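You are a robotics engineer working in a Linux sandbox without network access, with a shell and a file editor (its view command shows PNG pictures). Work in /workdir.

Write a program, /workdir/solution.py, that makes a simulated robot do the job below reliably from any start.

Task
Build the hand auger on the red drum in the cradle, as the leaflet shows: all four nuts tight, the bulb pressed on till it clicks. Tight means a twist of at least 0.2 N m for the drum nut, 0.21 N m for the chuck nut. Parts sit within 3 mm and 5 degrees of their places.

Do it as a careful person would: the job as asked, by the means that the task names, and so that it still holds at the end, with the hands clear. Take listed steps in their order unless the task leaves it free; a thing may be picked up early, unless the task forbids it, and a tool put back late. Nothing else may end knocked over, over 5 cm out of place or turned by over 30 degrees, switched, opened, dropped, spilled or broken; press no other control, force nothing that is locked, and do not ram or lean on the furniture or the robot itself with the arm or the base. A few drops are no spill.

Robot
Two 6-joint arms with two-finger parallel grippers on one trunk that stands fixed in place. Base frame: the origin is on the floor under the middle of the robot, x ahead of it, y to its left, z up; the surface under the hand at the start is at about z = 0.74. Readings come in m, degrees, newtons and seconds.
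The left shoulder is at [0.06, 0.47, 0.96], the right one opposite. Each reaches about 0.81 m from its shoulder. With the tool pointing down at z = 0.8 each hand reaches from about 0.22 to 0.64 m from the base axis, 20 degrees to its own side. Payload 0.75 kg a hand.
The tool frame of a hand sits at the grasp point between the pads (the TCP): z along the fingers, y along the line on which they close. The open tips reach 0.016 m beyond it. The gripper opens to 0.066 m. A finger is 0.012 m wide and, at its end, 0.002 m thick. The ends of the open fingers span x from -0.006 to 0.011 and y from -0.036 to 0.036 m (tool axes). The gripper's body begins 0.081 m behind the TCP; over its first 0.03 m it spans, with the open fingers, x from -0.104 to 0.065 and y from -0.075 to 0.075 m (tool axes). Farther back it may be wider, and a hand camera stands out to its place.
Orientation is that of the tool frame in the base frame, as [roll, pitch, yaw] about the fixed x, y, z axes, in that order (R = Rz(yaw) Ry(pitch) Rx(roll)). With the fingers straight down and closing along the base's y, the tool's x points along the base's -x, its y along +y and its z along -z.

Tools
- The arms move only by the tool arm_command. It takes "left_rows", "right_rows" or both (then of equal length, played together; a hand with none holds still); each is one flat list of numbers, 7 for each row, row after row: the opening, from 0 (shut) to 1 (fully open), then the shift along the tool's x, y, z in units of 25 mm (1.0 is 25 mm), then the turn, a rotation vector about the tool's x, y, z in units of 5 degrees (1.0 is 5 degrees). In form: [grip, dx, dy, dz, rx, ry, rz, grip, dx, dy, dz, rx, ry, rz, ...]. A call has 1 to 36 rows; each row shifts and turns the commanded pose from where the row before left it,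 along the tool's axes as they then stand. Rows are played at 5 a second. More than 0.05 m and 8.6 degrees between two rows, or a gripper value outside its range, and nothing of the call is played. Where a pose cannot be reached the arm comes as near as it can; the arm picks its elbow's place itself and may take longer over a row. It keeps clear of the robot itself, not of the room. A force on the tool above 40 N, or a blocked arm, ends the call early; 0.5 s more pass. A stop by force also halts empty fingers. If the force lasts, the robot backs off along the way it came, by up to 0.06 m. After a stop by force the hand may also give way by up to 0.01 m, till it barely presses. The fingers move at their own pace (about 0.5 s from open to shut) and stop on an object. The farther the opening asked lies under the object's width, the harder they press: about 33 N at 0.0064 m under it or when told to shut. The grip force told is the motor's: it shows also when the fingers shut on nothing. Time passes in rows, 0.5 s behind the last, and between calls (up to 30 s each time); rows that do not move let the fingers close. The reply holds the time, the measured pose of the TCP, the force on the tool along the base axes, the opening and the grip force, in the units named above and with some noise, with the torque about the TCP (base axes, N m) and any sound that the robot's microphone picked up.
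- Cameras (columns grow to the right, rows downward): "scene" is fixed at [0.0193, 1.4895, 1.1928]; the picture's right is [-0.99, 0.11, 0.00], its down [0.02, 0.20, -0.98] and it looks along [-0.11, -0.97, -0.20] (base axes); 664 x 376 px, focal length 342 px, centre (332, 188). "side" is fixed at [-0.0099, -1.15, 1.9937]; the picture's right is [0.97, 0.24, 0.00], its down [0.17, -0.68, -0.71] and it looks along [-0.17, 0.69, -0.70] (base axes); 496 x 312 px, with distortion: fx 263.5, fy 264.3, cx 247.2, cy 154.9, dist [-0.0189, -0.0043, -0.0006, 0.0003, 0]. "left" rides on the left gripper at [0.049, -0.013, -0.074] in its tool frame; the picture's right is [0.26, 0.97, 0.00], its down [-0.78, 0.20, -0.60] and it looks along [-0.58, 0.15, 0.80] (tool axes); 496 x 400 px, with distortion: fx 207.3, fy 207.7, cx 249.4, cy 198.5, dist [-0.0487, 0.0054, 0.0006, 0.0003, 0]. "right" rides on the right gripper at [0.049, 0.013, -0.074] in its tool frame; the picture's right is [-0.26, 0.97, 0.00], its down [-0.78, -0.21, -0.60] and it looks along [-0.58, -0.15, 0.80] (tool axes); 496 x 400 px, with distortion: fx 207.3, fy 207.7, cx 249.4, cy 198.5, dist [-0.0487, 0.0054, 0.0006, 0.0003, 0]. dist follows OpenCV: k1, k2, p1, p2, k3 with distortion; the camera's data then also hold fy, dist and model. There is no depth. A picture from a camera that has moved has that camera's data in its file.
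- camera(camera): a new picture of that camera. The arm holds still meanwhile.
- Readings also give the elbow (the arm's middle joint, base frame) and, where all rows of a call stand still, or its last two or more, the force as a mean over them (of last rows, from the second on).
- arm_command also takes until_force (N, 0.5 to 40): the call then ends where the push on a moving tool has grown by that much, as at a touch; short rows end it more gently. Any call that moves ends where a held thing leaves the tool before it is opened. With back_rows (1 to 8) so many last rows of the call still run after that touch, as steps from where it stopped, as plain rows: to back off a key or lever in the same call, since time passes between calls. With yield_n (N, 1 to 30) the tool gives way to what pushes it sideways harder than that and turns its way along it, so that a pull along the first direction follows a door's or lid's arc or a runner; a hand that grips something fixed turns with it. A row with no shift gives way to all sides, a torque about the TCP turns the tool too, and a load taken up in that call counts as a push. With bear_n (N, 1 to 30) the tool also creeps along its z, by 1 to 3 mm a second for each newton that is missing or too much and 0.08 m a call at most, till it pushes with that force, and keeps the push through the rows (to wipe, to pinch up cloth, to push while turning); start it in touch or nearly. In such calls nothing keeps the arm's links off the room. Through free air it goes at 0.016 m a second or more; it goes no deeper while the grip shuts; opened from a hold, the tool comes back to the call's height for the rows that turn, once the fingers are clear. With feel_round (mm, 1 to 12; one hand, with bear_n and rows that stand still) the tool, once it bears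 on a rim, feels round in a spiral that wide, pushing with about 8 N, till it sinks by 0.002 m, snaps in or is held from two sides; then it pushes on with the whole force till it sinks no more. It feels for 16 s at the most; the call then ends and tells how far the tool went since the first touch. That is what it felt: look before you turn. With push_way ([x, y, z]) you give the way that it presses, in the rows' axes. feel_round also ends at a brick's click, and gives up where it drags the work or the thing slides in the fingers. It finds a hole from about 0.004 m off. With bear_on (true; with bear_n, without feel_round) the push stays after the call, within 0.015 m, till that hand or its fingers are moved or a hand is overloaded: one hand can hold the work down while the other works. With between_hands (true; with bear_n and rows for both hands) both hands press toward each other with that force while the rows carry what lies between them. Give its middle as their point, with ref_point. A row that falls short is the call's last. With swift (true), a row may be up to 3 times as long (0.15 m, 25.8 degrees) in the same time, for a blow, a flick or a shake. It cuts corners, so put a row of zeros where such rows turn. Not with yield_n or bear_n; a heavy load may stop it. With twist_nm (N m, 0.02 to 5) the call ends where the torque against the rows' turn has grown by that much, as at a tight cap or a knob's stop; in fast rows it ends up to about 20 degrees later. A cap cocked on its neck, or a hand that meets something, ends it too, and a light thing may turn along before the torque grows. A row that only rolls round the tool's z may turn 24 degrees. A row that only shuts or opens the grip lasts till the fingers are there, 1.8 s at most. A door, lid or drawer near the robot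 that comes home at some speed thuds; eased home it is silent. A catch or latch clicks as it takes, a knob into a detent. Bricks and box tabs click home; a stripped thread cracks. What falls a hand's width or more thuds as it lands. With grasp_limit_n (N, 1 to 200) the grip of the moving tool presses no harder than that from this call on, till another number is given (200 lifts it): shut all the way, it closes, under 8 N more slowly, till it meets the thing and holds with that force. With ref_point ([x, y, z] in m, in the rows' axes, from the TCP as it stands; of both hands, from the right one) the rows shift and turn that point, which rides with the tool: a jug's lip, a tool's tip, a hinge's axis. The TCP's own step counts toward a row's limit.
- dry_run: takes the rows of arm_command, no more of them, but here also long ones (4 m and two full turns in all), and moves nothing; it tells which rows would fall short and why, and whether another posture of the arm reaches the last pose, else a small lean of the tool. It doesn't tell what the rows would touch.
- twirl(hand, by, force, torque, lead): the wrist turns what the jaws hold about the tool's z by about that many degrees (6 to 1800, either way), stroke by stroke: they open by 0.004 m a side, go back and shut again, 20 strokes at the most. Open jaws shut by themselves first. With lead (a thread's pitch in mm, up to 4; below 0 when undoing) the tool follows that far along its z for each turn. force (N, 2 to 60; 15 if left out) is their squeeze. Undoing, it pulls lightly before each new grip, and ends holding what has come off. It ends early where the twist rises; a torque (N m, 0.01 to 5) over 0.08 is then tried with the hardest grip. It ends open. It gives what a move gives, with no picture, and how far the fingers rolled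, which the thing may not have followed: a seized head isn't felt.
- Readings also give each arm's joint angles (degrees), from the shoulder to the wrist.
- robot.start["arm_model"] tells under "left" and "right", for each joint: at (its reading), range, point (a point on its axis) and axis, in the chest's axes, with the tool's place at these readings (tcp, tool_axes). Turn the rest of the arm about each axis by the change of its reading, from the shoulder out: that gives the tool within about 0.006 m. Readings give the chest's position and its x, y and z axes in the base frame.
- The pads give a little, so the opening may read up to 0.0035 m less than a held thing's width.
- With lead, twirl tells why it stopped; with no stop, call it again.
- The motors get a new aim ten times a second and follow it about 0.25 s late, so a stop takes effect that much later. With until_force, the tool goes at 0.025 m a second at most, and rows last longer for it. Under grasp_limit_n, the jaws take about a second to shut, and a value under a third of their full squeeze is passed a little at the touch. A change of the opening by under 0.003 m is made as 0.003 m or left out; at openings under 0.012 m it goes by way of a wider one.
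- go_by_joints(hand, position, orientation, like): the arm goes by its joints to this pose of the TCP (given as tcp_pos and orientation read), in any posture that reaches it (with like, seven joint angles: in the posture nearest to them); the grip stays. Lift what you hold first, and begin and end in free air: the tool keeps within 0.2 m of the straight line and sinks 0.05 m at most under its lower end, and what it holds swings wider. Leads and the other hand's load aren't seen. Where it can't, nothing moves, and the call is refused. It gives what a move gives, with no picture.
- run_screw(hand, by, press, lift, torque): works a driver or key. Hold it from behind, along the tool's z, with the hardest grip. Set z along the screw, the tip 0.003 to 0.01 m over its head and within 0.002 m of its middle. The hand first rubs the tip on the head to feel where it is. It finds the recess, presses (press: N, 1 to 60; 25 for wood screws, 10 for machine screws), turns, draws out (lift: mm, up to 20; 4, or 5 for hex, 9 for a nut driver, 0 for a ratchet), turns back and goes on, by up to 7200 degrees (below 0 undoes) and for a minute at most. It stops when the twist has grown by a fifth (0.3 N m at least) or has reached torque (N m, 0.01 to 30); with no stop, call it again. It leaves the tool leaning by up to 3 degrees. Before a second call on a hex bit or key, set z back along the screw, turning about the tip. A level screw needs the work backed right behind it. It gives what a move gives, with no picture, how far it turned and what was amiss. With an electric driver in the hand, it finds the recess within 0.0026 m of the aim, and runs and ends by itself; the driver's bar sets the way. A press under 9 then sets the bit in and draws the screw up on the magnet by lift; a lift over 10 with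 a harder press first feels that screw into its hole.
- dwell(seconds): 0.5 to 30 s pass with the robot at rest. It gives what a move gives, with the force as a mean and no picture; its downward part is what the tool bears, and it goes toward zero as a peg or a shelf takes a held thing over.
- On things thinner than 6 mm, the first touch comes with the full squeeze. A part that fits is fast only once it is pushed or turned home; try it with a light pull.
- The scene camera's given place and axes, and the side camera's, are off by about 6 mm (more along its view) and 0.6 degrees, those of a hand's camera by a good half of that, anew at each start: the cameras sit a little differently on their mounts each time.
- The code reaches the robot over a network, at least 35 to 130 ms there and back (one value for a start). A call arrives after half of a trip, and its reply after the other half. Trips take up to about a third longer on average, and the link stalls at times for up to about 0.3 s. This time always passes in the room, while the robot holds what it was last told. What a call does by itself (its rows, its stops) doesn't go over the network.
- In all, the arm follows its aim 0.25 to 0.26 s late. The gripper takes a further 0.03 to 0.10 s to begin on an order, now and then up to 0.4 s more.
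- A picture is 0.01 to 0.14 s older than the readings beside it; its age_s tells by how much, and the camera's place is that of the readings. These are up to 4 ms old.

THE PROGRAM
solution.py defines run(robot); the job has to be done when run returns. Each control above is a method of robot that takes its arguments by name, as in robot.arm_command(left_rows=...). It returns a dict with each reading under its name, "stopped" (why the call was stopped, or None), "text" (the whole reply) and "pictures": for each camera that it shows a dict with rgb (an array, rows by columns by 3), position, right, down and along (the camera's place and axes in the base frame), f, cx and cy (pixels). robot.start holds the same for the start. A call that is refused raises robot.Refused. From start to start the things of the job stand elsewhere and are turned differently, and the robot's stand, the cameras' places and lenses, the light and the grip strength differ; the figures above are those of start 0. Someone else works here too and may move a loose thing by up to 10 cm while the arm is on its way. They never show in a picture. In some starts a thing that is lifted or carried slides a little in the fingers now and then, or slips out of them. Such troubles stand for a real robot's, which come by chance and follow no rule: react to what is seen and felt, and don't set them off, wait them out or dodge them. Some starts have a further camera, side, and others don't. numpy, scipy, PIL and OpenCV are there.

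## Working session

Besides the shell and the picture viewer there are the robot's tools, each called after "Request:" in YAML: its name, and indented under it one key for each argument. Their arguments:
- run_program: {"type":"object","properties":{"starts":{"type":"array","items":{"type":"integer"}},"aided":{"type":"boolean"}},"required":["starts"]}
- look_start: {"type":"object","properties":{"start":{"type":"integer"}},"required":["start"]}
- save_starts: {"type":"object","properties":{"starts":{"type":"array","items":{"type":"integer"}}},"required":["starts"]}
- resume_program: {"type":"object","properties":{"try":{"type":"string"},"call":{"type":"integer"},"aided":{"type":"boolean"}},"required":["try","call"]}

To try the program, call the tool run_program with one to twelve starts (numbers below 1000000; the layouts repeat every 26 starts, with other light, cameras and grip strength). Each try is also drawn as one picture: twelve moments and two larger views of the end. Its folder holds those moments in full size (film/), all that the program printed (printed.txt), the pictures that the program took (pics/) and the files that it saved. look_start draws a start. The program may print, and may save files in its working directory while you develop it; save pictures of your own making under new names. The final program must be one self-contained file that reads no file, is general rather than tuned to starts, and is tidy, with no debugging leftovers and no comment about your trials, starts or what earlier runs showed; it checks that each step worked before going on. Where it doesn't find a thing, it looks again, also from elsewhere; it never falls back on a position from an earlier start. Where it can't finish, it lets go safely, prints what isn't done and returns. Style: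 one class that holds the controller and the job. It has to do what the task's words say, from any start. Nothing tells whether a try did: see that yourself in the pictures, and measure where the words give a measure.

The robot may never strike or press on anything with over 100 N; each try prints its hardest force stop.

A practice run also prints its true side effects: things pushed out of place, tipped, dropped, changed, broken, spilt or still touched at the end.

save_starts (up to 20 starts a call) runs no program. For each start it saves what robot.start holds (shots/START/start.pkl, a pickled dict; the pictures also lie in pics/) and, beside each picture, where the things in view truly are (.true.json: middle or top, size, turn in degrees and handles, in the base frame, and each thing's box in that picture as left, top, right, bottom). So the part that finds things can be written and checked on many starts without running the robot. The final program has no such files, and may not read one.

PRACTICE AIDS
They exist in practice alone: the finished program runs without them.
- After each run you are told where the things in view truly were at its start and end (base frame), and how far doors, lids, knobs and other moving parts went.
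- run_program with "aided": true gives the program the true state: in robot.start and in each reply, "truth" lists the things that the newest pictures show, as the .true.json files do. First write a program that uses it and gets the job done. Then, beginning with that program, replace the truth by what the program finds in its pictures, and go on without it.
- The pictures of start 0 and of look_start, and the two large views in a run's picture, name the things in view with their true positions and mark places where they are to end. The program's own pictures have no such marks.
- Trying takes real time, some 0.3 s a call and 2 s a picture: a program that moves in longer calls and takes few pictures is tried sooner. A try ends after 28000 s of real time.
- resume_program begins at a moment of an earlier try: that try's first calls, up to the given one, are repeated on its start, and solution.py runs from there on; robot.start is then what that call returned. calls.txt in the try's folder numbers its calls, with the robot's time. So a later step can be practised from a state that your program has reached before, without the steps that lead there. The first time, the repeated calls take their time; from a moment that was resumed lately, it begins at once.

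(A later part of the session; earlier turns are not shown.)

```bash
cd /workdir; cat dev/job_2.py
```

```text
    # ------------------------------------------------------------ putting parts on the drum

    def add(self, thing, seat):
        """Counts a part as built in, at a place in the drum's frame."""
        thing.seat, thing.place = seat, self.drum.place @ seat

    def built(self, but):
        """The shape of what has been built, without the coil."""
        return [solid for thing in self.things if thing.seat is not None and thing.kind is not COIL and thing is not but
                for solid in placed(thing.kind.shape, thing.seat)]

    def post_witness(self, arm, target):
        """Brings the other hand's camera to where it sees a point from the side; tells that arm, or None."""
        other, space = self.other(arm), self.space(hand=arm)
        self.set_grip(other, OPENING, 0)
        ahead = heading(self.tool(arm)[:3, 1]) - 90
        for swing in sorted((-30, -15, 0, 15, 30), key=lambda s: abs(wrap(heading(target - other.shoulder) + s - ahead - 90, 180))):
            tool = self.vantage(other, target, swing, 42, 0, np.array([-0.02, 0, 0.085]), space)
            if tool is not None and np.linalg.norm(tool[:3, 3] - target) < 0.2:
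                self.travel(other, tool, alone=False)
                return other
        return None

    def inspect(self, arm, witness=None, part=None):
        """Fits the drum's place as an arm reckons it and the cable's place in the drum.

        With them goes the held part's place in the fingers, or else the seat of a part that has been put on.
        """
        views = [self.look(looker) for looker in (arm, witness) if looker]
        tool, shape, thing, middle = self.tool(arm), self.built(part), arm.held, pose(self.drum.place[:3, 3] + UP * 0.1)
        coil = next((other for other in self.things if other.kind is COIL and other.seat is not None), None)
        fingers = [(FINGERS[k], tool @ pose([0, side * arm.opening / 2, 0])) for k, side in enumerate((1, -1))]

        def layout(x):
            drum, items = nudged(self.drum.place, x), []
            bodies = [(shape, drum)] + ([(CABLE, drum @ pose([*x[6:8], coil.seat[2, 3]]))] if coil else [])
            bodies += [(thing.kind.shape, tool @ self.regrasped(thing, x[8:14]) @ thing.grasp)] if thing else []
            bodies += [(part.kind.shape, drum @ nudged(part.seat, x[8:14]))] if part else []
            for view in views:
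                eye = inverse(view.pose if view.arm is arm else nudged(middle, x[14:]) @ inverse(middle) @ view.pose)
                seen = [(solids, eye @ place) for solids, place in bodies]
                screens = view.screens + [(solids, eye @ place) for solids, place in fingers if view.arm is not arm]
                items += [(view, *body, screens + [other for other in seen if other is not body]) for body in seen]
            return items

        loose = [0.3 * MM, 0.3 * MM, 3 * MM, 0.3, 0.3, 3] if part else [MM, 0.4 * MM, MM, 0.5, 1, 0.5]
        slack = min(CABLE_SLACK.get(other.kind.name, 2 * MM) for other in self.things if other.seat is not None)
        spread = [2 * MM] * 3 + [0.4, 0.4, 2] + [slack] * 2 + loose + [3 * MM] * 3 + [0.5] * 3
        start, found = np.zeros(20), None
        start[6:8] = np.clip(coil.seat[:2, 3], -slack, slack) if coil else 0
        if witness:
            view, solids, place, screens = next(item for item in layout(start) if item[0].arm is witness)
            shift = best_shift(view, contour(view, solids, place, screens, 4), 14)[0]
            start[14:17] = -view.pose[:3, :2] @ shift * place[2, 3] / view.focal[0]
        for yaw in (0, -2.5, 2.5):
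            start[5] = yaw
            result = fit(layout, spread, (7, 5, 3, 2, 1.5, 1.5), start)
            found = result if found is None or result.scores[0] > found.scores[0] else found
            if found.scores[0] > 0.6:
                break
        if thing:
            own = [(item, score) for item, score in zip(layout(found.x), found.scores) if item[1] is thing.kind.shape]
            thing.grasp, thing.score = self.regrasped(thing, found.x[8:14]) @ thing.grasp, max(score for _, score in own)
            if thing.score < 0.6:
                self.fit_grasp(arm, [(view, place @ inverse(thing.grasp), screens) for (view, _, place, screens), _ in own])
        if part:
            self.add(part, nudged(part.seat, found.x[8:14] * [0, 0, 1, 0, 0, 1]))
        if coil:
            self.add(coil, pose([*found.x[6:8], coil.seat[2, 3]]))
        found.site = nudged(self.drum.place, found.x)
        return found

    def on_cable(self, seat):
        """A seat moved sideways onto the cable."""
        coil = next(thing for thing in self.things if thing.kind is COIL)
        return pose([*coil.seat[:2, 3], seat[2, 3]], seat[:3, :3])

    def dock(self, arm, witness, seat, level, depth, cable=False, mouth=0.0, turning=(0.5, 0.5, 0.5)):
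        """Lines the held part up above a level where it meets something, and lowers it past that by some depth.

        The seat is its place in the drum's frame, the level a height above that, and the mouth the height on the part that
        meets the other thing. It tells the tool's pose for the part on its seat.
        """
        thing, site, doubts = arm.held, self.drum.place, 0
        for attempt in range(7):
            if attempt or -self.miss(arm, site @ seat @ inverse(thing.grasp), PAD)[2] > level + 0.012:
                self.line(arm, pose(UP * (level + 0.006)) @ site @ seat @ inverse(thing.grasp), 0.012)
                if self.gauge_grasp(arm) > 0.003:
                    self.line(arm, pose(UP * (level + 0.006)) @ site @ seat @ inverse(thing.grasp), 0.012)
            grasp, site = thing.grasp, self.inspect(arm, witness).site
            doubts += thing.score < CLEARLY
            if doubts > 1:
                raise Trouble(f'it is not clear how the {thing.kind.name} sits in the fingers')
            if thing.score < CLEARLY or self.slip(thing, grasp, thing.grasp) > 0.004:
                continue
            seat = self.on_cable(seat) if cable else seat
            goal, point = site @ seat @ inverse(thing.grasp), carry(thing.grasp, UP * mouth)
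            goal = pose(polar(0.3 * MM * max(attempt - 1, 0), heading(goal[:3, 1]) + 90 + 160 * attempt)) @ goal
            self.settle(arm, pose(UP * (level + 0.003)) @ goal, point, 0.4 * MM, turning=turning)
            if self.lower(arm, pose(UP * (level - depth)) @ goal, point, 0.005) < min(depth - 0.004, 0.008):
                return goal
        raise Trouble(f'the {thing.kind.name} does not go on')

    def target(self, thing):
        """The goal of a part on the drum; the pistol grip can be turned there later, but hardly from behind a far drum."""
        goal = self.goal(thing, self.drum.place @ thing.step.seat, thing.step.low, thing.step.high)
        if thing.kind is GRIP:
            far = min(np.hypot(*(self.drum.place[:2, 3] - arm.shoulder[:2])) for arm in self.arms) > 0.545
            goal.spin_cost = lambda turned: abs(wrap(turned)) / 35 + (abs(wrap(turned)) > 2.5) + 5 * far * (wrap(turned) > 32)
        return goal

    def present(self, thing):
        """Fetches a part and holds it above its seat; tells the arm, and the seat turned as the part is."""
        goal = self.target(thing)
        arm = self.fetch(thing, goal)
        return arm, thing.step.seat @ self.bring(arm, goal)

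    def seated(self, thing, seat, slack=0.0025):
        """Looks whether a part sits at a seat or within some slack of it; if so it counts as built in."""
        place = thing.place
        self.add(thing, seat)
        if self.view_work(thing).scores[-1] > CLEARLY and abs(thing.seat[2, 3] - seat[2, 3]) < slack:
            self.add(thing, pose([*thing.seat[:2, 3], seat[2, 3]], thing.seat[:3, :3] if thing.kind is GRIP else seat[:3, :3]))
            return True
        thing.place, thing.seat = place, None
        return False

    def let_be(self, arm, seat, margin=0.008, slack=0.0025):
        """Lets go of the held part on the drum and checks that it has got to its seat."""
        thing, thuds = arm.held, self.thuds
        self.release(arm, self.drum.place @ seat, margin)
        if self.thuds > thuds or not self.seated(thing, seat, slack):
            thing.place = None
            raise Trouble(f'the {thing.kind.name} does not sit in its place')

    def seat_coil(self, thing):
        arm, seat = self.present(thing)
        tool, foot = self.drum.place @ seat @ inverse(thing.grasp), thing.grasp[:3, 3]
        for attempt in range(5):
            self.line(arm, pose(UP * 0.03) @ tool, 0.008)
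            self.gauge_grasp(arm)
            tool = pose(polar(1.5 * MM * (attempt > 1), 120 * attempt)) @ self.drum.place @ seat @ inverse(thing.grasp)
            self.settle(arm, pose(UP * 0.026) @ tool, foot, 0.7 * MM, 2 * MM)
            if self.lower(arm, pose(-UP * 0.004) @ tool, foot, 0.012) < 0.014:
                return self.let_be(arm, seat, 0.025, 0.004)
        raise Trouble('the coil does not go into the drum')

    def seat_cover(self, thing):
        arm, seat = self.present(thing)
        witness = self.post_witness(arm, self.drum.place[:3, 3] + UP * 0.07)
        tool = self.dock(arm, witness, seat, 0.13, 0.055, True, 0.06)
        self.lower(arm, pose(UP * 0.035) @ tool, thing.grasp[:3, 3])
        tool = self.dock(arm, witness, seat, 0.0205, 0.01, turning=(0.5, 0.5, 1.5))
        if self.lower(arm, pose(-UP * 0.004) @ tool, thing.grasp[:3, 3], 0.008) > 0.007:
            raise Trouble('the cover does not go down onto the drum')
        self.let_be(arm, np.eye(4), 0.012)

    def slide_on(self, thing):
        """Puts a part over the cable and slides it down to its seat."""
        arm, seat = self.present(thing)
        witness = self.post_witness(arm, self.drum.place[:3, 3] + UP * (thing.step.level - 0.015))
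        tool = self.dock(arm, witness, seat, thing.step.level - seat[2, 3], 0.009, thing.kind is COLLET)
        body, space = hand_points(arm.side, thing.kind.width + 0.008), self.space()
        heights = np.arange(0, thing.step.low, 0.002)
        low = next((z for z in heights if clearance(space, pose(UP * z) @ tool[None], body) > 2 * MM), thing.step.low)
        self.lower(arm, pose(UP * (low or -0.004)) @ tool, thing.grasp[:3, 3], 0.012)
        self.let_be(arm, pose(UP * 0.006 * (thing.kind is CHUCK)) @ seat, slack=0.004 if thing.kind is CHUCK else 0.003)

    def plan_swing(self, thing):
        """The arm, the poses of its shut fingers and the angle for the next push on the pistol grip's handle."""
        now, space, best = heading(thing.seat[:3, 0]), self.space([thing]), (np.inf,)
        whole = wrap(HANDLE - now)
        sweeps = set(np.clip(whole, [-100, -40], [100, 40]))
        for back, sweep, radius, arm in product((0.027, 0.048), sweeps, (0.085, 0.105, 0.055), self.arms):
            start, end = np.degrees(np.arcsin(np.array([back, 0.017]) / radius))
            points = [carry(self.drum.place, polar(radius, now + np.sign(sweep) * angle, thing.seat[2, 3] + 0.0385 - 0.17 * radius))
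                      for angle in np.linspace(-start, abs(sweep) - end, 3 + int(abs(sweep) / 5))]
            ahead = heading(self.drum.place[:3, 3] - arm.shoulder)
            for swing, tilt in product(range(-80, 81, 20), (10, 25, 40, 55, 70)):
                path = np.array([hand_at(point, TIP, ahead + swing, tilt) for point in points])
                cost = abs(whole - sweep) / 30 + tilt / 50 + 20 * abs(radius - 0.09) + 200 * (back - 0.027)
                if cost < best[0] and misses(carry(inverse(thing.place) @ path[0], hand_points(arm.side, 0)), GRIP.posts):
                    best = min(best, (cost + self.stance(arm, path[None], 0, space)[0], arm, path, sweep), key=lambda way: way[0])
        if best[0] == np.inf:
            raise Trouble('the handle of the pistol grip is out of reach')
        return best[1:]

    def swing_handle(self, thing):
        """Pushes the pistol grip's handle round with the shut fingers till it points as in the leaflet."""
        for attempt in range(10):
            self.view_work(thing)
            if abs(wrap(HANDLE - heading(thing.seat[:3, 0]))) < 2 + 0.2 * attempt:
                return
            arm, path, sweep = self.plan_swing(thing)
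            self.set_grip(arm, 0, 0)
            self.travel(arm, pose(UP * 0.025) @ path[0])
            self.line(arm, path[0], 0.01)
            self.settle(arm, path[0], TIP, MM, tries=2)
            self.follow(arm, [self.joints(arm, tool) for tool in path[1:]], 0.008)
            self.line(arm, pose(UP * 0.025 + 0.004 * unit((path[-2] - path[-1])[:3, 3])) @ self.tool(arm), 0.012)
            self.add(thing, thing.seat @ pose(rotation=turn('z', sweep)))
        raise Trouble('the pistol grip does not point as in the leaflet')

    def view_work(self, thing):
        """Looks at a part that has been put on and fits its seat."""
        arms = sorted(self.arms, key=lambda arm: np.linalg.norm(arm.shoulder - thing.place[:3, 3]) + 0.1 * arm.parked)
        space = self.space()
        for swings, arm, tilt in product(((0, 20, -20), (45, -45, 70, -70)), arms, (35, 50, 20)):
            tools = (self.vantage(arm, thing.place[:3, 3], swing, tilt, 0, np.array([-0.02, 0, 0.1]), space) for swing in swings)
            tool = next((tool for tool in tools if tool is not None), None)
            if tool is not None:
                self.set_grip(arm, OPENING, 0)
                self.travel(arm, tool)
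                return self.inspect(arm, part=thing)
        raise Trouble(f'the {thing.kind.name} cannot be looked at')

    def bear(self, arm, tool, point, forces, give):
        """Pushes down at a pose with growing forces till something snaps; tells whether it did, or None if the tool slid off."""
        q, snapped = self.joints(arm, tool), False
        for force in forces:
            self.drive(arm, [(q, -UP * (force - 2)), (q, -UP * force)], 2)
            miss = self.miss(arm, tool, point)
            snapped = any(sound in self.reply['text'] for sound in ('snap', 'click'))
            if snapped or np.linalg.norm(miss[:3]) > give:
                snapped = snapped or None
                break
        self.drive(arm, [(arm.q, -UP * force * share) for share in (0.6, 0.3, 0)])
        return snapped

    def set_bulb(self, thing):
        """Sets the bulb on the cable's end, and tries with a light push that it is borne there."""
        arm, seat = self.present(thing)
        witness = self.post_witness(arm, self.drum.place[:3, 3] + UP * (CABLE_TOP - 0.02))
        for _ in range(3):
            tool = self.dock(arm, witness, seat, CABLE_TOP - seat[2, 3], 0.006, True)
            if self.bear(arm, pose(UP * 0.0025) @ tool, thing.grasp[:3, 3], (3, 5), 0.008) is not None:
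                return self.let_be(arm, self.on_cable(pose(UP * 0.0025) @ seat), slack=0.006)
            self.line(arm, pose(UP * 0.022) @ tool, 0.008)
            self.gauge_grasp(arm)
        raise Trouble('the bulb does not go onto the cable')

    def press_bulb(self, thing):
        """Pushes on the bulb's top with the shut fingertips till it clicks."""
        if thing.seat is None:
            self.set_bulb(thing)
        top, best = UP * BULB.shape[0].outline[-1, 1], (np.inf,)
        for arm, swing, tilt in product(self.arms, (0, -25, 25), (15, 25, 35, 45, 55)):
            azimuth = heading(thing.place[:3, 3] - arm.shoulder) + swing
            path = np.array([hand_at(carry(thing.place, top) + UP * rise, TIP, azimuth, tilt) for rise in (0, 0.03)])
            cost = self.stance(arm, path[None], 0, self.space([thing]))[0] + tilt / 40 + abs(swing) / 50
            best = min(best, (cost, arm, azimuth, tilt), key=lambda way: way[0])
        if best[0] == np.inf:
            raise Trouble('the bulb is out of reach')
        _, arm, azimuth, tilt = best
        for _ in range(3):
            self.set_grip(arm, 0.03, 0)
            self.travel(arm, hand_at(carry(thing.place, top) + UP * 0.012, TIP, azimuth, tilt))
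            site = self.inspect(arm, self.post_witness(arm, thing.place[:3, 3]), thing).site
            tool = hand_at(carry(site @ thing.seat, top), TIP, azimuth, tilt)
            self.set_grip(arm, 0, 0)
            self.settle(arm, pose(UP * 0.004) @ tool, TIP, 0.7 * MM)
            snapped = self.bear(arm, tool, TIP, range(4, 31, 3), 0.006)
            self.line(arm, pose(UP * 0.025) @ tool, 0.01)
            if snapped:
                return self.add(thing, self.on_cable(thing.step.seat))
            if not self.seated(thing, thing.seat, 0.006):
                thing.place = None
                break
        raise Trouble('the bulb does not click on')
```

```bash
cd /workdir; cat dev/job_3.py dev/harness.py; cat tmp/mock.py
```

```text
    # ------------------------------------------------------------ turning nuts

    def start_nut(self, thing):
        """Sets a drum nut on its stud, where it slides down to the start of its thread, and runs it down."""
        if thing.seat is None:
            arm, seat = self.present(thing)
            self.dock(arm, None, seat, 0.015, 0.012)
            self.let_be(arm, pose(UP * 0.0055) @ thing.step.seat, 0.006, 0.003)
        self.roll_nut(thing)

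    def plan_roll(self, thing):
        """The arm, and the facing, lean and side of a finger's flank, that best roll a drum nut along its rim."""
        top = carry(self.drum.place, [*thing.seat[:2, 3], STUD_TOP])
        outward, best = heading(top - self.drum.place[:3, 3]), (np.inf,)
        ways = list(product(outward + np.arange(-60, 61, 5), np.outer((-1, 1), (30, 35, 40, 44, 48, 52, 56)).ravel(), (1, -1)))
        paths = np.array([[flank_at(top + polar(NUT.width / 2, facing) + polar(along, facing - 90), facing, lean, side)
                           for along in flank_span(lean)] for facing, lean, side in ways])
        for arm in self.arms:
            costs = self.stance(arm, paths, 0, self.space([thing]), push=3)
            costs += [3 * abs(np.cos(np.radians(facing - heading(top - arm.shoulder)))) + abs(abs(lean) - 48) / 20
                      for facing, lean, _ in ways]
            best = min(best, (costs.min(), arm, *ways[costs.argmin()]), key=lambda way: way[0])
        if best[0] == np.inf:
            raise Trouble('a drum nut is out of reach')
        return best[1:]

    def roll_nut(self, thing):
        """Runs a drum nut down its stud by stroking its rim with the flank of the shut fingers."""
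        arm, facing, lean, side = self.plan_roll(thing)
        first, last = flank_span(lean)
        site, push, inset = self.drum.place, -polar(5.5, facing), 0.2 * (last - first)

        def tool(along, gap, rise=0.0):
            top = carry(site, [*thing.seat[:2, 3], STUD_TOP + rise])
            return flank_at(top + polar(NUT.width / 2 + gap, facing) + polar(along, facing - 90), facing, lean, side)

        def stroke(start, end):
            steps = [(start, 0.005, 0.0), (start, -0.002, push / 2)] + [(along, -0.002, push) for along in np.linspace(start, end, 4)]
            steps += [(end, 0.003, 0.0), (end, 0.005, 0.0), ((start + end) / 2, 0.005, 0.0)]
            return [(self.joints(arm, tool(along, gap)), force) for along, gap, force in steps]

        self.park(self.other(arm))
        self.set_grip(arm, 0, 0)
        rounds = [0.0] * int(np.clip(thing.seat[2, 3] - NUT_SEAT - 0.0007, 0, 0.0043) / 0.00085) + [inset] * int(0.34 / (last - first - inset))
        for _ in range(3):
            self.travel(arm, tool(last, 0.008, 0.025))
            site = self.inspect(arm, part=thing).site
            self.line(arm, tool(last, 0.007), 0.01)
            self.settle(arm, tool(last, 0.005), FLANK * [1, side, 1], MM, tries=2)
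            while rounds and self.drive(arm, 3 * (steps := stroke(first + rounds[0], last - rounds[0]))):
                self.rebase(arm, steps[-1][0], 0.3)
                rounds.pop(0)
            self.line(arm, tool(first, 0.01, 0.025), 0.012)
            if not rounds:
                return self.add(thing, pose([*thing.seat[:2, 3], NUT_SEAT]))
        raise Trouble('a drum nut does not run down')

    def plan_pinch(self, thing, middle, shortest, longest, tips):
        """The cost, arm, tilt, lean and azimuths of the best clockwise stroke of the fingers about an upright axis.

        It shuns strokes that would wedge a tilted finger in between a drum nut and the cover.
        """
        best, space, small = Bag(cost=np.inf), self.space([thing]), thing.kind is NUT
        for lean, arm, tilt in product((0, -21, 21, -29, 29) if small else (0,), self.arms, (0, 8, 16, 25, 32, 39, 45, 50)):
            if best.cost < abs(lean) / 10:
                break
            azimuths = heading(middle - arm.shoulder) + np.arange(150, -151, -3)
            tools = np.array([pinch_at(middle, azimuth, tilt, lean) if small else hand_at(middle, PAD, azimuth, tilt)
                              for azimuth in azimuths])
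            costs = self.stance(arm, np.stack([tools, pose(UP * 0.03) @ tools], 1), thing.kind.width + 0.005, space, tips)
            costs += small * (abs(wrap(azimuths - heading(middle - self.drum.place[:3, 3]) - 90)) < 45) * tilt / 6
            for count in range(shortest // 3 + 1, longest // 3 + 2):
                worst = np.lib.stride_tricks.sliding_window_view(costs, count).max(1)
                cost = worst.min() + tilt / 30 + abs(lean) / 28 + 4 * np.log(longest / (3 * count - 3))
                if cost < best.cost:
                    best = Bag(cost=cost, arm=arm, tilt=tilt, lean=lean, azimuths=azimuths[worst.argmin():][:count])
        return best

    def twist(self, arm):
        """The clockwise twist on what the fingers hold, from the last joint's torque."""
        along = self.tool(arm)[:3, 2]
        return (self.reply[arm.name + '_ft_torque'] @ along + 0.07) / along[2]

    def stroke(self, arm, path, push, rows):
        """Turns the hand along some joint readings; tells the twist felt after each few rows."""
        twists = np.full(-(-len(path) // rows), -np.inf)
        for k in range(len(twists)):
            if not self.drive(arm, [(q, push) for q in path[k * rows:][:rows]]):
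                break
            twists[k] = self.twist(arm)
        return twists

    def wrench(self, arm, thing, path, push, rows, idle):
        """Grips a nut and turns it, till the twist is ample or the fingers lose it; tells the twists beyond the idle ones."""
        self.set_grip(arm, 0, 3)
        twists = []
        while len(twists) < len(idle) and max(twists, default=0) < 0.36 and arm.opening > thing.kind.width - 0.003:
            twist = self.stroke(arm, path[len(twists) * rows:][:rows], push, rows)[0] - idle[len(twists)]
            twists.append(twist if arm.opening > thing.kind.width - 0.003 else 0.0)
        self.set_grip(arm, thing.kind.width + 0.008)
        return twists or [0.0]

    def tighten_nut(self, thing):
        """Tightens a drum nut with the fingertips; where the cover is in their way, they slide down it to the nut.

        It tells whether the nut has borne the twist that is asked for.
        """
        top = carry(self.drum.place, [*thing.seat[:2, 3], STUD_TOP])
        deep, shallow = self.plan_pinch(thing, top - UP * 0.008, 9, 27, MM), self.plan_pinch(thing, top - UP * 0.0025, 9, 27, -MM)
        way, depth, push = (shallow, 0.005, -3 * UP) if shallow.cost + 1.5 < deep.cost else (deep, 0.007, 0.0)
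        if way.cost == np.inf:
            raise Trouble('a drum nut is out of reach')
        arm, azimuths = way.arm, np.linspace(way.azimuths[0], way.azimuths[-1], len(way.azimuths) // 2 + 2)
        clear, least = 0.033 * abs(np.sin(np.radians(way.lean))), int(100 / (azimuths[0] - azimuths[-1])) + (way.tilt > 20)

        def tool(azimuth, rise):
            return pinch_at(top + UP * rise, azimuth, way.tilt, way.lean)

        def path(rise):
            return [self.joints(arm, tool(azimuth, rise)) for azimuth in azimuths[1:]]

        self.park(self.other(arm))
        self.set_grip(arm, NUT.width + 0.008, 0)
        self.travel(arm, tool(azimuths[0], clear + 0.012))
        peaks, idle = [], self.stroke(arm, path(clear + 0.012), 0.0, 1)
        while len(peaks) < least or len(peaks) < least + 3 and sorted(peaks)[-3] < 0.25:
            self.line(arm, tool(azimuths[0], clear + 0.007), 0.01)
            top = carry(self.inspect(arm, part=thing).site, [*thing.seat[:2, 3], STUD_TOP])
            self.add(thing, pose([*thing.seat[:2, 3], NUT_SEAT]))
            if len(peaks) == least and max(peaks) < 0.15:
                break
            self.settle(arm, tool(azimuths[0], clear + 0.003), TIP, 0.7 * MM, tries=3)
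            self.drive(arm, [(self.joints(arm, tool(azimuths[0], rise)), push) for rise in (clear / 2 - MM, -depth, -depth)])
            peaks.append(max(self.wrench(arm, thing, path(-depth), push, 1, idle)))
            self.lift(arm, clear + depth + 0.008, 0.008)
        self.lift(arm, 0.02)
        return sorted(peaks)[-2] > 0.2

    def fasten_nut(self, thing):
        for _ in range(3):
            if self.tighten_nut(thing):
                return
            self.roll_nut(thing)
        raise Trouble('a drum nut does not get tight')

    def screw_chuck(self, thing):
        """Screws the chuck nut down, stroke by stroke, till it is tight."""
        middle = self.drum.place[:3, 3] + UP * (SHOULDER + 0.02)
        way = self.plan_pinch(thing, middle, 30, 180, 2 * MM)
        if way.cost == np.inf:
            raise Trouble('the chuck nut is out of reach')
        arm, tilt, azimuths, turned, hard = way.arm, way.tilt, way.azimuths[::2], 0, 0
        self.park(self.other(arm))
        self.set_grip(arm, CHUCK.width + 0.012, 0)
        self.travel(arm, hand_at(middle + UP * 0.03, PAD, azimuths[0], tilt))
        self.line(arm, hand_at(middle, PAD, azimuths[0], tilt), 0.012)
        middle = carry(self.inspect(arm, part=thing).site, UP * (SHOULDER + 0.02))
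        path, rows, idle = [self.joints(arm, hand_at(middle, PAD, azimuth, tilt)) for azimuth in azimuths], 3, None
        while hard < 3 and turned < 3500:
            self.settle(arm, self.tool(arm, path[0]), PAD, MM, tries=2)
            if idle is None:
                idle = self.stroke(arm, path[1:], 0.0, rows)
                done = len(path)
            else:
                twists = self.wrench(arm, thing, path[1:], -1.5 * UP, rows, idle)
                done, hard = rows * len(twists), hard + 1 if np.percentile(twists, 70) > 0.17 else 0
            self.follow(arm, path[:done][::-1])
            turned += 6 * done
        self.lift(arm, 0.03)
        if hard < 3 or not self.seated(thing, thing.step.seat):
            raise Trouble('the chuck nut does not get tight')
import os; os.environ["OMP_NUM_THREADS"]=os.environ["OPENBLAS_NUM_THREADS"]="1"

import pickle, time, sys, os, json, glob, traceback
np.set_printoptions(precision=2, suppress=True, linewidth=170)
KINDS = {k.name: k for k in (DRUM, COIL, COVER, RING, GRIP, COLLET, NUT, CHUCK, BULB)}
NAMES = {'auger drum': DRUM, 'cable coil': COIL, 'drum cover': COVER, 'thrust ring': RING, 'pistol grip': GRIP, 'cable collet': COLLET,
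         'drum nut': NUT, 'chuck nut': CHUCK, 'auger bulb': BULB}
def notes(j): return [l for l in j.reply['text'].split('\n') if l and not l.startswith(('left_', 'right_', 'chest', 'clock', 'left joints', 'right joints', 'taken', 'stopped', 'stops so'))]
class Spy:
    def __init__(s, robot, calls=0):
        s.robot = robot; s.start = robot.start; s.Refused = robot.Refused; s.calls = calls; s.log = []; s.truth = robot.start.get('truth'); s.tag = ''
    def __getattr__(s, name):
        def call(**kw):
            r = getattr(s.robot, name)(**kw); s.calls += 1
            if r.get('truth') is not None and name == 'camera': s.truth = r['truth']
            s.log.append(dict(n=s.calls, name=name, kw=kw, tag=s.tag, r={k: v for k, v in r.items() if k not in ('pictures',)}))
            if r.get('stopped'): print(f'  [{s.calls}] stopped:', r['stopped'][:100], flush=True)
            elif name != 'camera' and 'short' in r.get('text', ''): print(f'  [{s.calls}] short:', [l[:150] for l in r['text'].split('\n') if 'short' in l], flush=True)
            for l in r.get('text', '').split('\n'):
                if 'sound' in l or 'heard' in l: print(f'  [{s.calls}]', l[:150], flush=True)
            return r
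        return call
def mm(v): return (np.asarray(v) * 1000).round(1)
def r2(v): return np.round(v, 2)
def union(truths):
    out = []
    for T in truths:
        for t in T or []:
            if not any(o['name'] == t['name'] and np.allclose(o['centre'], t['centre'], atol=.004) for o in out): out.append(t)
    return out
def mid(k, p): return carry(p, UP * k.posts[:, 4].max() / 2)
def place_of(t):
    k = NAMES[t['name']]; c = np.array(t['centre']); p = np.r_[c[:2], t['foot_top_z'][0]]; yaw = t['yaw']
    if k is DRUM: return pose([c[0] - .012, c[1], RIM])
    if k is COVER: yaw += 90; p -= polar(.012, yaw)
    if k is GRIP: p -= polar(.0475, yaw)
    if t['tilt'] > 60: R = max((turn('z', yaw) @ turn('x', s * t['tilt']) for s in (1, -1)), key=lambda R: R[:2, 2] @ ((-1, -1) if k is COLLET else (1, 1))); return pose(c - R[:, 2] * t['size'][2] / 2, R)
    return pose(p, turn('z', yaw))
class Dev(Job):
    count = 0
    def __init__(s, robot):
        s.t0 = time.time(); s.c0 = time.process_time(); super().__init__(Spy(robot))
    def look(s, arm):
        v = super().look(arm); v.n = s.robot.calls; v.tag = s.robot.tag; v.truth = s.robot.truth
        w = Bag(**vars(v)); w.rgb = v.rgb.astype(np.uint8); w.arm = arm.name; w.screens = None; w.tool = s.tool(arm); w.mount = arm.mount; w.offsets = arm.offsets
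        w.things = [(t.kind.name, t.place.copy()) for t in s.things]; w.held = arm.held and (arm.held.kind.name, arm.held.grasp.copy())
        with open('views.pkl', 'ab') as f: pickle.dump(w, f)
        return v
    def say(s, *a): print(f'[{s.robot.calls} {s.reply["clock"]:.0f}s {time.time() - s.t0:.0f} {time.process_time() - s.c0:.0f}]', *a, flush=True)
    def dump(s): pickle.dump(s.robot.log, open('log.pkl', 'wb'))
    def mark(s, name):
        d = {k: v for k, v in vars(s).items() if k not in ('robot', 'reply', 'clutter')}; d['clutter'] = np.clip(s.clutter * 2000, -100, 127).round().astype(np.int8)
        import zlib; open(f'state_{name}.pkl', 'wb').write(zlib.compress(pickle.dumps((s.robot.calls, d)), 1)); s.say('MARK', name); s.dump()
    @classmethod
    def resume(c, robot, path):
        import zlib; s = c.__new__(c); calls, d = pickle.loads(zlib.decompress(open(path, 'rb').read())); vars(s).update(d); s.clutter = s.clutter.astype(np.float32) / 2000
        s.robot = Spy(robot, calls); s.t0 = time.time(); s.c0 = time.process_time(); s.sense(robot.start); s.drum.kind = DRUM
        for t, st in zip(s.parts, STEPS):
            t.kind, t.step = st.kind, st
            if hasattr(t, 'hold'): t.hold = min(t.kind.holds, key=lambda w: abs(w.tools - t.hold.tools).sum())
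        return s
    def thing(s, kind, k=0): return [t for t in s.parts if t.kind is kind][k]
    def near(s, kind, at, T=None):
        c = [t for t in T or s.robot.truth or [] if NAMES.get(t['name']) is kind]
        return min(c, key=lambda t: np.linalg.norm(np.array(t['centre']) - at)) if c else None
    def tru(s, kind, at):
        t = s.near(kind, at); return t and (t['centre'], t['yaw'], t['tilt'])
    def err(s, thing, T=None):
        if thing.place is None: return 'NONE'
        t = s.near(thing.kind, thing.place[:3, 3], T); up = round(np.degrees(np.arccos(np.clip(thing.place[2, 2], -1, 1))))
        return (f'up{up} ' if up > 3 else '') + (f'e{mm(mid(thing.kind, thing.place) - mid(thing.kind, place_of(t))).round()}' + (f' tilt{t["tilt"]}' if t['tilt'] > 3 else '') if t else '')
    def persist(s, action, *things):
        name = f'{s.count:02d}{action.__name__}'; s.robot.tag = name; s.say('=====', name, *[t.kind.name for t in things])
        def noisy(*a):
            try: return action(*a)
            except (Trouble, s.robot.Refused) as e: s.say('TROUBLE', e, [f.name for f in traceback.extract_tb(e.__traceback__)][1:]); raise
        r = super().persist(noisy, *things); s.count += 1; s.mark(name[:2]); return r
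    def steps(s): return super().steps()[s.count:getattr(s, 'upto', None)]
    def recover(s):
        e = sys.exc_info()[1]; s.say('recover', e or '', [a.held and a.held.kind.name for a in s.arms]); return super().recover()
    def find_drum(s, views):
        super().find_drum(views); s.say('drum', s.err(s.drum, union([v.truth for v in views])), s.drum.place is not None and (mm(s.drum.place[:3, 3]), r2(heading(s.drum.place[:3, 0]))), len(s.sightings))
    def locate(s, views):
        r = super().locate(views); T = union([v.truth for v in views][::-1])
        s.say('locate', len(views), ' | '.join(f'{t.kind.name} {t.rating:.2f} {s.err(t, T)}' for t in s.parts if t.seat is None)); return r
    def find(s, thing):
        p = thing.place; super().find(thing); s.say('find', thing.kind.name, 'moved', p is not None and mm((thing.place - p)[:3, 3]).round(), r2(thing.rating), s.err(thing))
    def plan(s, thing, goal, *a):
        r = super().plan(thing, goal, *a); W = thing.place @ r.grasp
        s.say('plan', thing.kind.name, mm(thing.place[:3, 3]).round(), r.arm.name, 'cost', r2(r.cost), 'hold', [w is r.way for w in thing.kind.holds].index(True), 'tilt', round(np.degrees(np.arctan2(W[2, 0], W[2, 2])) % 360 - 180), 'az', round(wrap(heading(W[:3, 1]) - 90)), 'direct' if r.target is goal else ('via', mm(r.target.place[:3, 3]), r2(r.target.place[:3, 2]))); return r
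    def confirm(s, thing, views, reach, least):
        p = thing.place[:3, 3]; f = refine(thing.kind, thing.place, views, reach); r = super().confirm(thing, views, reach, least); s.say('  confirm', r, mm(f.place[:3, 3] - p), r2(f.scores), s.err(thing)); return r
    def gauge_grasp(s, arm):
        r = super().gauge_grasp(arm); f = arm.held; W = s.tool(arm) @ arm.held.grasp
        s.say('  grasp', mm(r), r2(f.score), 'open', arm.opening, s.reply[arm.name + '_grip_force'], 'lean', np.degrees(W[:2, 2]).round(1), s.err(Bag(kind=arm.held.kind, place=W)), *(('yaw', round(heading(W[:3, 0])), (s.tru(arm.held.kind, W[:3, 3]) or [0, 0])[1]) if arm.held.kind.period else ())); return r
    def inspect(s, arm, witness=None, part=None):
        f = super().inspect(arm, witness, part); x = f.x
        s.say('  inspect', mm(x[:3]), x[3:6].round(1), 'cable', mm(x[6:8]), *(('part', mm(x[8:11]), x[11:14].round(1)) if arm.held else ()), *(('wit', mm(x[14:17])) if witness else ()), r2(f.scores), *(('seat', mm(part.seat[2, 3]), *([r2(heading(part.seat[:3, 0]))] if part.kind is GRIP else []), s.tru(part.kind, part.place[:3, 3])) if part else ())); return f
    def settle(s, arm, tool, point=PAD, *a, **k):
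        r = super().settle(arm, tool, point, *a, **k); s.last_settle = mm(s.miss(arm, tool, point)[:3]); return r
    def lower(s, arm, goal, point, *a):
        r = super().lower(arm, goal, point, *a); s.say('  lower', s.last_settle if hasattr(s, 'last_settle') else '', '->', mm(s.miss(arm, goal, point)[:3]), 'foot z', mm((s.tool(arm) @ arm.held.grasp)[2, 3] - s.drum.place[2, 3]), 'F', s.reply[arm.name + '_force']); return r
    def bring(s, arm, goal):
        r = super().bring(arm, goal); s.say('  bring az', round(heading(s.tool(arm)[:3, 1]) - 90), 'q', arm.q.round(), 'turned', round(heading(r[:3, 0]))); return r
    def wrench(s, arm, thing, path, push, rows, idle):
        r = super().wrench(arm, thing, path, push, rows, idle); s.say('  wrench', r2(r), 'idle', r2(idle[[0, -1]]), s.last_open); return r
    def twist(s, arm):
        s.last_open = arm.opening; return super().twist(arm)
    last_open = 0
    def bear(s, arm, tool, point, forces, give):
        r = super().bear(arm, tool, point, forces, give); s.say('  bear', r, mm(s.miss(arm, tool, point)[:3])); return r
    def plan_swing(s, thing):
        r = super().plan_swing(thing); s.say('  plan swing', r[0].name, 'from', r2(heading(thing.seat[:3, 0])), 'by', r2(r[2])); return r
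    def plan_roll(s, thing):
        r = super().plan_roll(thing); s.say('  plan roll', r[0].name, r2(r[1:])); return r
    def plan_pinch(s, *a):
        r = super().plan_pinch(*a); s.say('  plan pinch', r2(r.cost), *((r.arm.name, r.tilt, r.azimuths[[0, -1]].round(), 'lean', r.lean) if r.cost < np.inf else ())); return r
def run(robot):
    out = sys.stdout; sys.stdout = open('out.txt', 'w', buffering=1)
    j = begin(robot)
    try: main(j)
    except Exception: traceback.print_exc(file=sys.stdout); print('CRASH', file=out)
    finally: j.dump(); j.say('end', 'MB', __import__('resource').getrusage(0).ru_maxrss // 1024); sys.stdout = out; print('steps done', j.count)
import sys; sys.path[:0]=['/workdir/tmp','/workdir/dev']
exec(open('/workdir/dev/full.py').read()+open('/workdir/dev/harness.py').read())
from dbg import sheet, overlay; from tt import *
COL={'drum':(170,35,30),'cover':(170,35,30),'coil':(45,45,45),'grip':(45,45,45),'nut':(55,55,55),'collet':(190,150,50),'ring':(215,205,215),'chuck':(215,205,215),'bulb':(215,205,215)}
class Mock:
    class Refused(Exception): pass
    def __init__(s,i):
        s.start=pickle.load(open(f'/workdir/shots/{i}/start.pkl','rb')); s.r=dict(s.start); T=truth(i); s.pic=s.start['pictures']
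        s.w=[Bag(kind=NAMES[t['name']],place=place_of(t),by=None,on=False,turn=0) for t in T if t['name'] in NAMES]
        s.w=[t for k,t in enumerate(s.w) if t.kind is NUT or not any(o.kind is t.kind for o in s.w[k+1:])]; s.drum=next(t for t in s.w if t.kind is DRUM)
        s.junk=[[hull([(np.array(t['centre'])+turn('z',t['yaw'])@(np.array(t['size'])*[x,y,0]/2))*[1,1,0]*1000+[0,0,z*1000] for x in(-1,1) for y in(-1,1) for z in (.74,t['foot_top_z'][1]-.01*(t['name']=='auger parts board'))])] for t in T if t['name']=='auger parts board']
        s.T={n:pose(s.start[n+'_tcp_pos'],Rotation.from_euler('xyz',s.start[n+'_orientation'],degrees=True).as_matrix()) for n in('left','right')}
        s.mount={n:inverse(s.T[n])@make_view(s.pic[n]).pose for n in s.T}; s.op={n:.066 for n in s.T}; s.clock=0; s.rays={}; s.nut=None
    def reply(s):
        r=dict(s.r,clock=s.clock,text='',pictures={})
        for n,T in s.T.items():
            r[n+'_tcp_pos']=T[:3,3].tolist(); r[n+'_orientation']=Rotation.from_matrix(T[:3,:3]).as_euler('xyz',degrees=True).tolist(); r[n+'_opening']=round(s.op[n],4)
            r[n+'_ft_torque']=[0,0,.3*(s.nut is not None and s.op[n]<.033 and (s.nut.kind is NUT or s.nut.turn>60))]
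            if 'press' in s.j.robot.tag: r['text']='snap'
        return r
    def arm_command(s,left_rows=None,right_rows=None,**k):
        n='left' if left_rows else 'right'; rows=np.reshape(left_rows or right_rows,(-1,7)); assert np.isfinite(rows).all() and len(rows)<=36
        assert (np.linalg.norm(rows[:,1:4],axis=1)<2).all() and (np.linalg.norm(rows[:,4:],axis=1)<1.72).all()
        for g,*d in rows:
            s.T[n]=s.T[n]@pose(np.array(d[:3])*.025,spin(np.array(d[3:])*5)); held=next((t for t in s.w if t.by==n),None); s.clock+=.2
            if held: held.place=s.T[n]@held.grasp
            if g>0:
                s.op[n]=g*.066; s.nut=None
                if held:
                    held.by=None; rel=inverse(s.drum.place)@held.place; st=min((x for x in STEPS if x.kind is held.kind),key=lambda x:np.linalg.norm((x.seat-rel)[:2,3]))
                    if np.linalg.norm((st.seat-rel)[:2,3])<.006:
                        held.on=True; held.place=s.drum.place@pose(st.seat[:3,3]+UP*{'nut':.0055,'chuck':.006,'bulb':.0025}.get(held.kind.name,0),rel[:3,:3]); held.seat=st.seat
                    else: held.place=pose(UP*(TABLE-carry(held.place,post_points(held.kind.posts))[:,2].min()))@held.place
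            elif not held and s.op[n]>0 and not s.nut:
                s.op[n]=0; tag=s.j.robot.tag
                for t in s.w:
                    if t.on:
                        if ('fasten' in tag and t.kind is NUT or 'screw' in tag and t.kind is CHUCK) and np.linalg.norm((s.T[n]-t.place)[:3,3])<.028: s.nut=t; s.op[n]=t.kind.width-.001
                        continue
                    for way in t.kind.holds:
                        if np.linalg.norm(carry(t.place,way.tools[...,:3,3]+way.tools[...,:3,:3]@way.pad)-carry(s.T[n],way.pad),axis=-1).min()<.003 and any(getattr(p,'hold',0) is way for p in s.j.parts): t.by=n; t.grasp=inverse(s.T[n])@t.place; s.op[n]=way.width-.001
            if s.nut: s.nut.turn+=1; s.nut.place[2,3]=s.drum.place[2,3]+s.nut.seat[2,3]
        s.clock+=.7; return s.reply()
    def camera(s,camera):
        n=camera; v=make_view(s.pic[n]); v.pose=s.T[n]@s.mount[n]; s.clock+=.3
        if n not in s.rays: s.rays[n]=rays_of(v,np.stack(np.meshgrid(np.arange(496),np.arange(400)),-1))
        R=s.rays[n]; W=R@v.pose[:3,:3].T; D=(TABLE-v.pose[2,3])/np.minimum(W[...,2],-1e-6); F=v.pose[:3,3]+W*D[...,None]
        im=np.where(((F[...,0]>.22)&(F[...,0]<.9)&(F[...,1]<.6)&(F[...,1]>-.8))[...,None],[135.,150,138],[150.,130,120]); eye=inverse(v.pose)
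        items=[(t.kind.shape,eye@t.place,COL[t.kind.name],post_points(t.kind.posts)) for t in s.w]+[(f,p,(60,60,60),f[0].points) for f,p in zip(FINGERS,finger_places(s.mount[n],s.op[n]))]+[(b,eye,(150,105,70),b[0].points) for b in s.junk]
        for shape,p,c,pts in items:
            P=carry(p,pts); P=P[P[:,2]>.3*np.linalg.norm(P,axis=1)]
            if not len(P): continue
            q=project(v,P); lo=np.clip(q.min(0)-8,0,[496,400]).astype(int); hi=np.clip(q.max(0)+8,0,[496,400]).astype(int)
            if (hi-lo).min()<3: continue
            w=slice(lo[1],hi[1]),slice(lo[0],hi[0]); d=depth_of([(shape,p)],R[w].reshape(-1,3)).reshape(R[w].shape[:2]); m=d<D[w]
            X=W[w]*np.where(np.isfinite(d),d,9)[...,None]; N=unit(np.cross(np.gradient(X,axis=0),np.gradient(X,axis=1))*1e8)
            im[w][m]=(np.array(c)*(.7+.4*abs(N@unit(np.array([.3,.2,1]))))[...,None])[m]; D[w][m]=d[m]
        r=s.reply(); r['pictures']={n:dict(s.pic[n],rgb=np.clip(cv2.GaussianBlur(im,(0,0),.7)+np.random.randn(400,496,3),0,255).astype(np.uint8),position=v.pose[:3,3],right=v.pose[:3,0],down=v.pose[:3,1],along=v.pose[:3,2])}; return r
class M(Dev):
    lead=staticmethod(lambda *a,**k: np.zeros(6))
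    def reckon(s,arm): arm.aim=arm.q; arm.way=np.zeros(6)
    def gauge_camera(s,arm): s.park(s.other(arm))
    def world(s,thing): return min((t for t in s.robot.robot.w if t.kind is thing.kind),key=lambda t:np.linalg.norm((t.place-thing.place)[:3,3]))
    def roll_nut(s,thing): super().roll_nut(thing); s.world(thing).place[2,3]=RIM+NUT_SEAT
    def view_work(s,thing):
        if 'swing' in s.robot.tag: s.world(thing).place=thing.place.copy()
        return super().view_work(thing)
    def mark(s,name): s.say('MARK',name)
if __name__=='__main__':
  for i in map(int,sys.argv[1:]):
    os.makedirs(f'/workdir/tmp/mock{i}',exist_ok=True); os.chdir(f'/workdir/tmp/mock{i}'); open('views.pkl','w'); out=sys.stdout; sys.stdout=open('out.txt','w',buffering=1)
    r=Mock(i); j=M(r); r.j=j
    try: j.run()
    except Exception: traceback.print_exc(file=sys.stdout)
    sys.stdout=out; print(i,'steps',j.count,'clock',round(r.clock),[l[:200] for l in open('out.txt') if 'TROUBLE' in l or 'Error' in l or 'recover ' in l][:4],flush=True)
```

```bash
cd /workdir; grep -n "collet" tmp/mock8/out.txt | cut -c1-260 | head -30; cat tmp/lay.py; cat tmp/lg.py; cat tmp/bv.py; cat dev/dbg.py; python3 tmp/lay.py 8
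```

```text
3:[45 74s 63 61] locate 12 coil 0.93  | cover 0.94  | nut 0.89  | nut 0.88  | nut 0.85  | ring 0.91  | grip 0.93  | collet 0.79 up90  | chuck 0.97  | bulb 0.98 
4:[76 144s 122 119] locate 12 coil 0.93  | cover 0.94  | nut 0.89  | nut 0.89  | nut 0.86  | ring 0.91  | grip 0.93  | collet 0.78 up90  | chuck 0.97  | bulb 0.98 
150:[568 1365s 239 232] ===== 14slide_on collet
151:[573 1378s 241 234] find collet moved [ 7. -1. -8.] 0.6 
152:[573 1378s 241 234] plan collet [ 439. -256.  742.] right cost 1.84 hold 0 tilt 50 az 90 direct
165:[607 1432s 254 247] TROUBLE the collet does not sit in its place ['slide_on', 'let_be']
167:[635 1470s 266 258] locate 12 collet 0.38 NONE | chuck 0.97  | bulb 0.99 
168:[661 1503s 286 277] locate 24 collet 0.41 up90  | chuck 0.97  | bulb 0.99 
169:[687 1539s 317 309] locate 36 collet 0.38 NONE | chuck 0.97  | bulb 0.99 
170:[687 1539s 317 309] TROUBLE the collet is not to be seen ['slide_on', 'present', 'fetch', 'find', 'find']
172:[715 1576s 334 328] locate 12 collet 0.38 NONE | chuck 0.97  | bulb 0.99 
173:[741 1609s 361 357] locate 24 collet 0.41 up90  | chuck 0.97  | bulb 0.99 
174:[767 1645s 393 391] locate 36 collet 0.38 NONE | chuck 0.97  | bulb 0.99 
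175:[767 1645s 393 391] TROUBLE the collet is not to be seen ['slide_on', 'present', 'fetch', 'find', 'find']
176:Stopped: the collet is not to be seen. Not done: put the collet on; put the chuck nut on; tighten the chuck nut; press the bulb on; check how the pistol grip points
exec(open('/workdir/tmp/gm.py').read().split("if __name__")[0])
for L in map(int,sys.argv[1:]):
    j=world(L); T=[t for t in truth(L) if t['name'] in NAMES]
    print('L%d'%L,'drum',j.drum.place[:2,3].round(3),' '.join('%s(%d,%d%s%s)'%(NAMES[t['name']].name,*np.round(np.array(t['centre'][:2])*1000),',z%d'%(t['foot_top_z'][0]*1000) if t['foot_top_z'][0]>.742 else '',',T%d'%t['tilt'] if t['tilt']>3 else '')+('y%d'%t['yaw'] if t['name']=='pistol grip' else '') for t in T if t['name']!='auger drum'))
import pickle, sys
L=pickle.load(open(f'/workdir/runs/{sys.argv[1]}/log.pkl','rb'))
for e in L:
    if int(sys.argv[2])<=e['n']<=int(sys.argv[3]):
        r=e['r']; kw=e['kw']
        if e['name']=='camera': print(e['n'],'camera',kw['camera']); continue
        a='right' if 'right_rows' in kw else 'left'
        print(e['n'],a[0],len(kw[a+'_rows'])//7,*[r.get(a+k) for k in ('_tcp_pos','_orientation','_force','_ft_torque','_opening','_joint angles')],(r['stopped'] or '')[:20])
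exec(open('/workdir/tmp/rp.py').read())
V={v.n:v for v in load_views(sys.argv[1])}; sc=float(sys.argv[2])
ns=[n for n in V if int(sys.argv[3])<=n<=int(sys.argv[4])] if len(sys.argv)==5 else map(int,sys.argv[3:])
sheet([believed(V[n],sc) for n in ns],"/workdir/tmp/v.png",int(3/sc+.01))
import cv2,numpy as np,pickle,sys
sys.path.insert(0,'/workdir/dev')
np.set_printoptions(precision=3, suppress=True, linewidth=170)
def overlay(view, edgesets, scale=4, margin=15, gamma=0.8, box=None, label=None):
    pts=np.vstack([e.pixels for e in edgesets]) if edgesets else np.array([[0,0],[495,399.]])
    H,W=view.rgb.shape[:2]
    if len(pts)==0: pts=np.array([[0,0],[W-1,H-1.]])
    x0,y0=np.maximum(pts.min(0)-margin,0).astype(int); x1,y1=np.minimum(pts.max(0)+margin,[W,H]).astype(int)
    if box: x0,y0,x1,y1=box
    im=(255*(view.rgb[y0:y1,x0:x1,::-1]/255)**gamma).astype(np.uint8)
    if scale>20: scale=scale/max(im.shape[:2])
    im=cv2.resize(im,None,fx=scale,fy=scale,interpolation=cv2.INTER_CUBIC)
    for e in edgesets:
        for p,o in zip(e.pixels,e.outer):
            q=((p-[x0,y0]+0.5)*scale-0.5)
            cv2.circle(im,tuple((q*16).round().astype(int)),16 if scale>2.5 else 8,(0,255,0) if o else (255,255,0),-1,cv2.LINE_AA,4)
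    if W==496 and H==400: im=cv2.rotate(im,cv2.ROTATE_180)
    if label: cv2.putText(im,label,(3,12),0,0.45,(0,255,255),1)
    return im
def sheet(ims,out,cols=4):
    h=max(i.shape[0] for i in ims); w=max(i.shape[1] for i in ims)
    ims=[cv2.copyMakeBorder(i,0,h-i.shape[0]+2,0,w-i.shape[1]+2,0) for i in ims]
    cols=min(cols,len(ims))
    while len(ims)%cols: ims.append(np.zeros_like(ims[0]))
    cv2.imwrite(out,np.vstack([np.hstack(ims[i:i+cols]) for i in range(0,len(ims),cols)]))
def plot(series,w=380,h=280,title='',lines=True):
    im=np.full((h,w,3),255,np.uint8); P=np.vstack([np.c_[x,y] for x,y in series]); lo,hi=P.min(0),P.max(0); hi=np.maximum(hi,lo+1e-9)
    for k,(x,y) in enumerate(series):
        c=[(200,0,0),(0,0,220),(0,150,0),(0,140,200),(160,0,160),(0,0,0)][k%6]
        p=np.c_[10+(np.array(x)-lo[0])/(hi[0]-lo[0])*(w-20),h-10-(np.array(y)-lo[1])/(hi[1]-lo[1])*(h-40)].astype(np.int32)
        if lines: cv2.polylines(im,[p],False,c,1,cv2.LINE_AA)
        for q in p: cv2.circle(im,tuple(map(int,q)),2,c,-1)
    cv2.putText(im,title+' x[%.2f,%.2f] y[%.2f,%.2f]'%(lo[0],hi[0],lo[1],hi[1]),(4,14),0,0.42,(0,0,0),1)
    return im
L8 drum [0.476 0.1  ] coil(567,314) cover(339,320) ring(322,149) grip(636,67)y-102 collet(438,-256,T90) nut(305,-239) nut(421,-199,z749) nut(347,88) chuck(560,-65) bulb(642,-48)
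```

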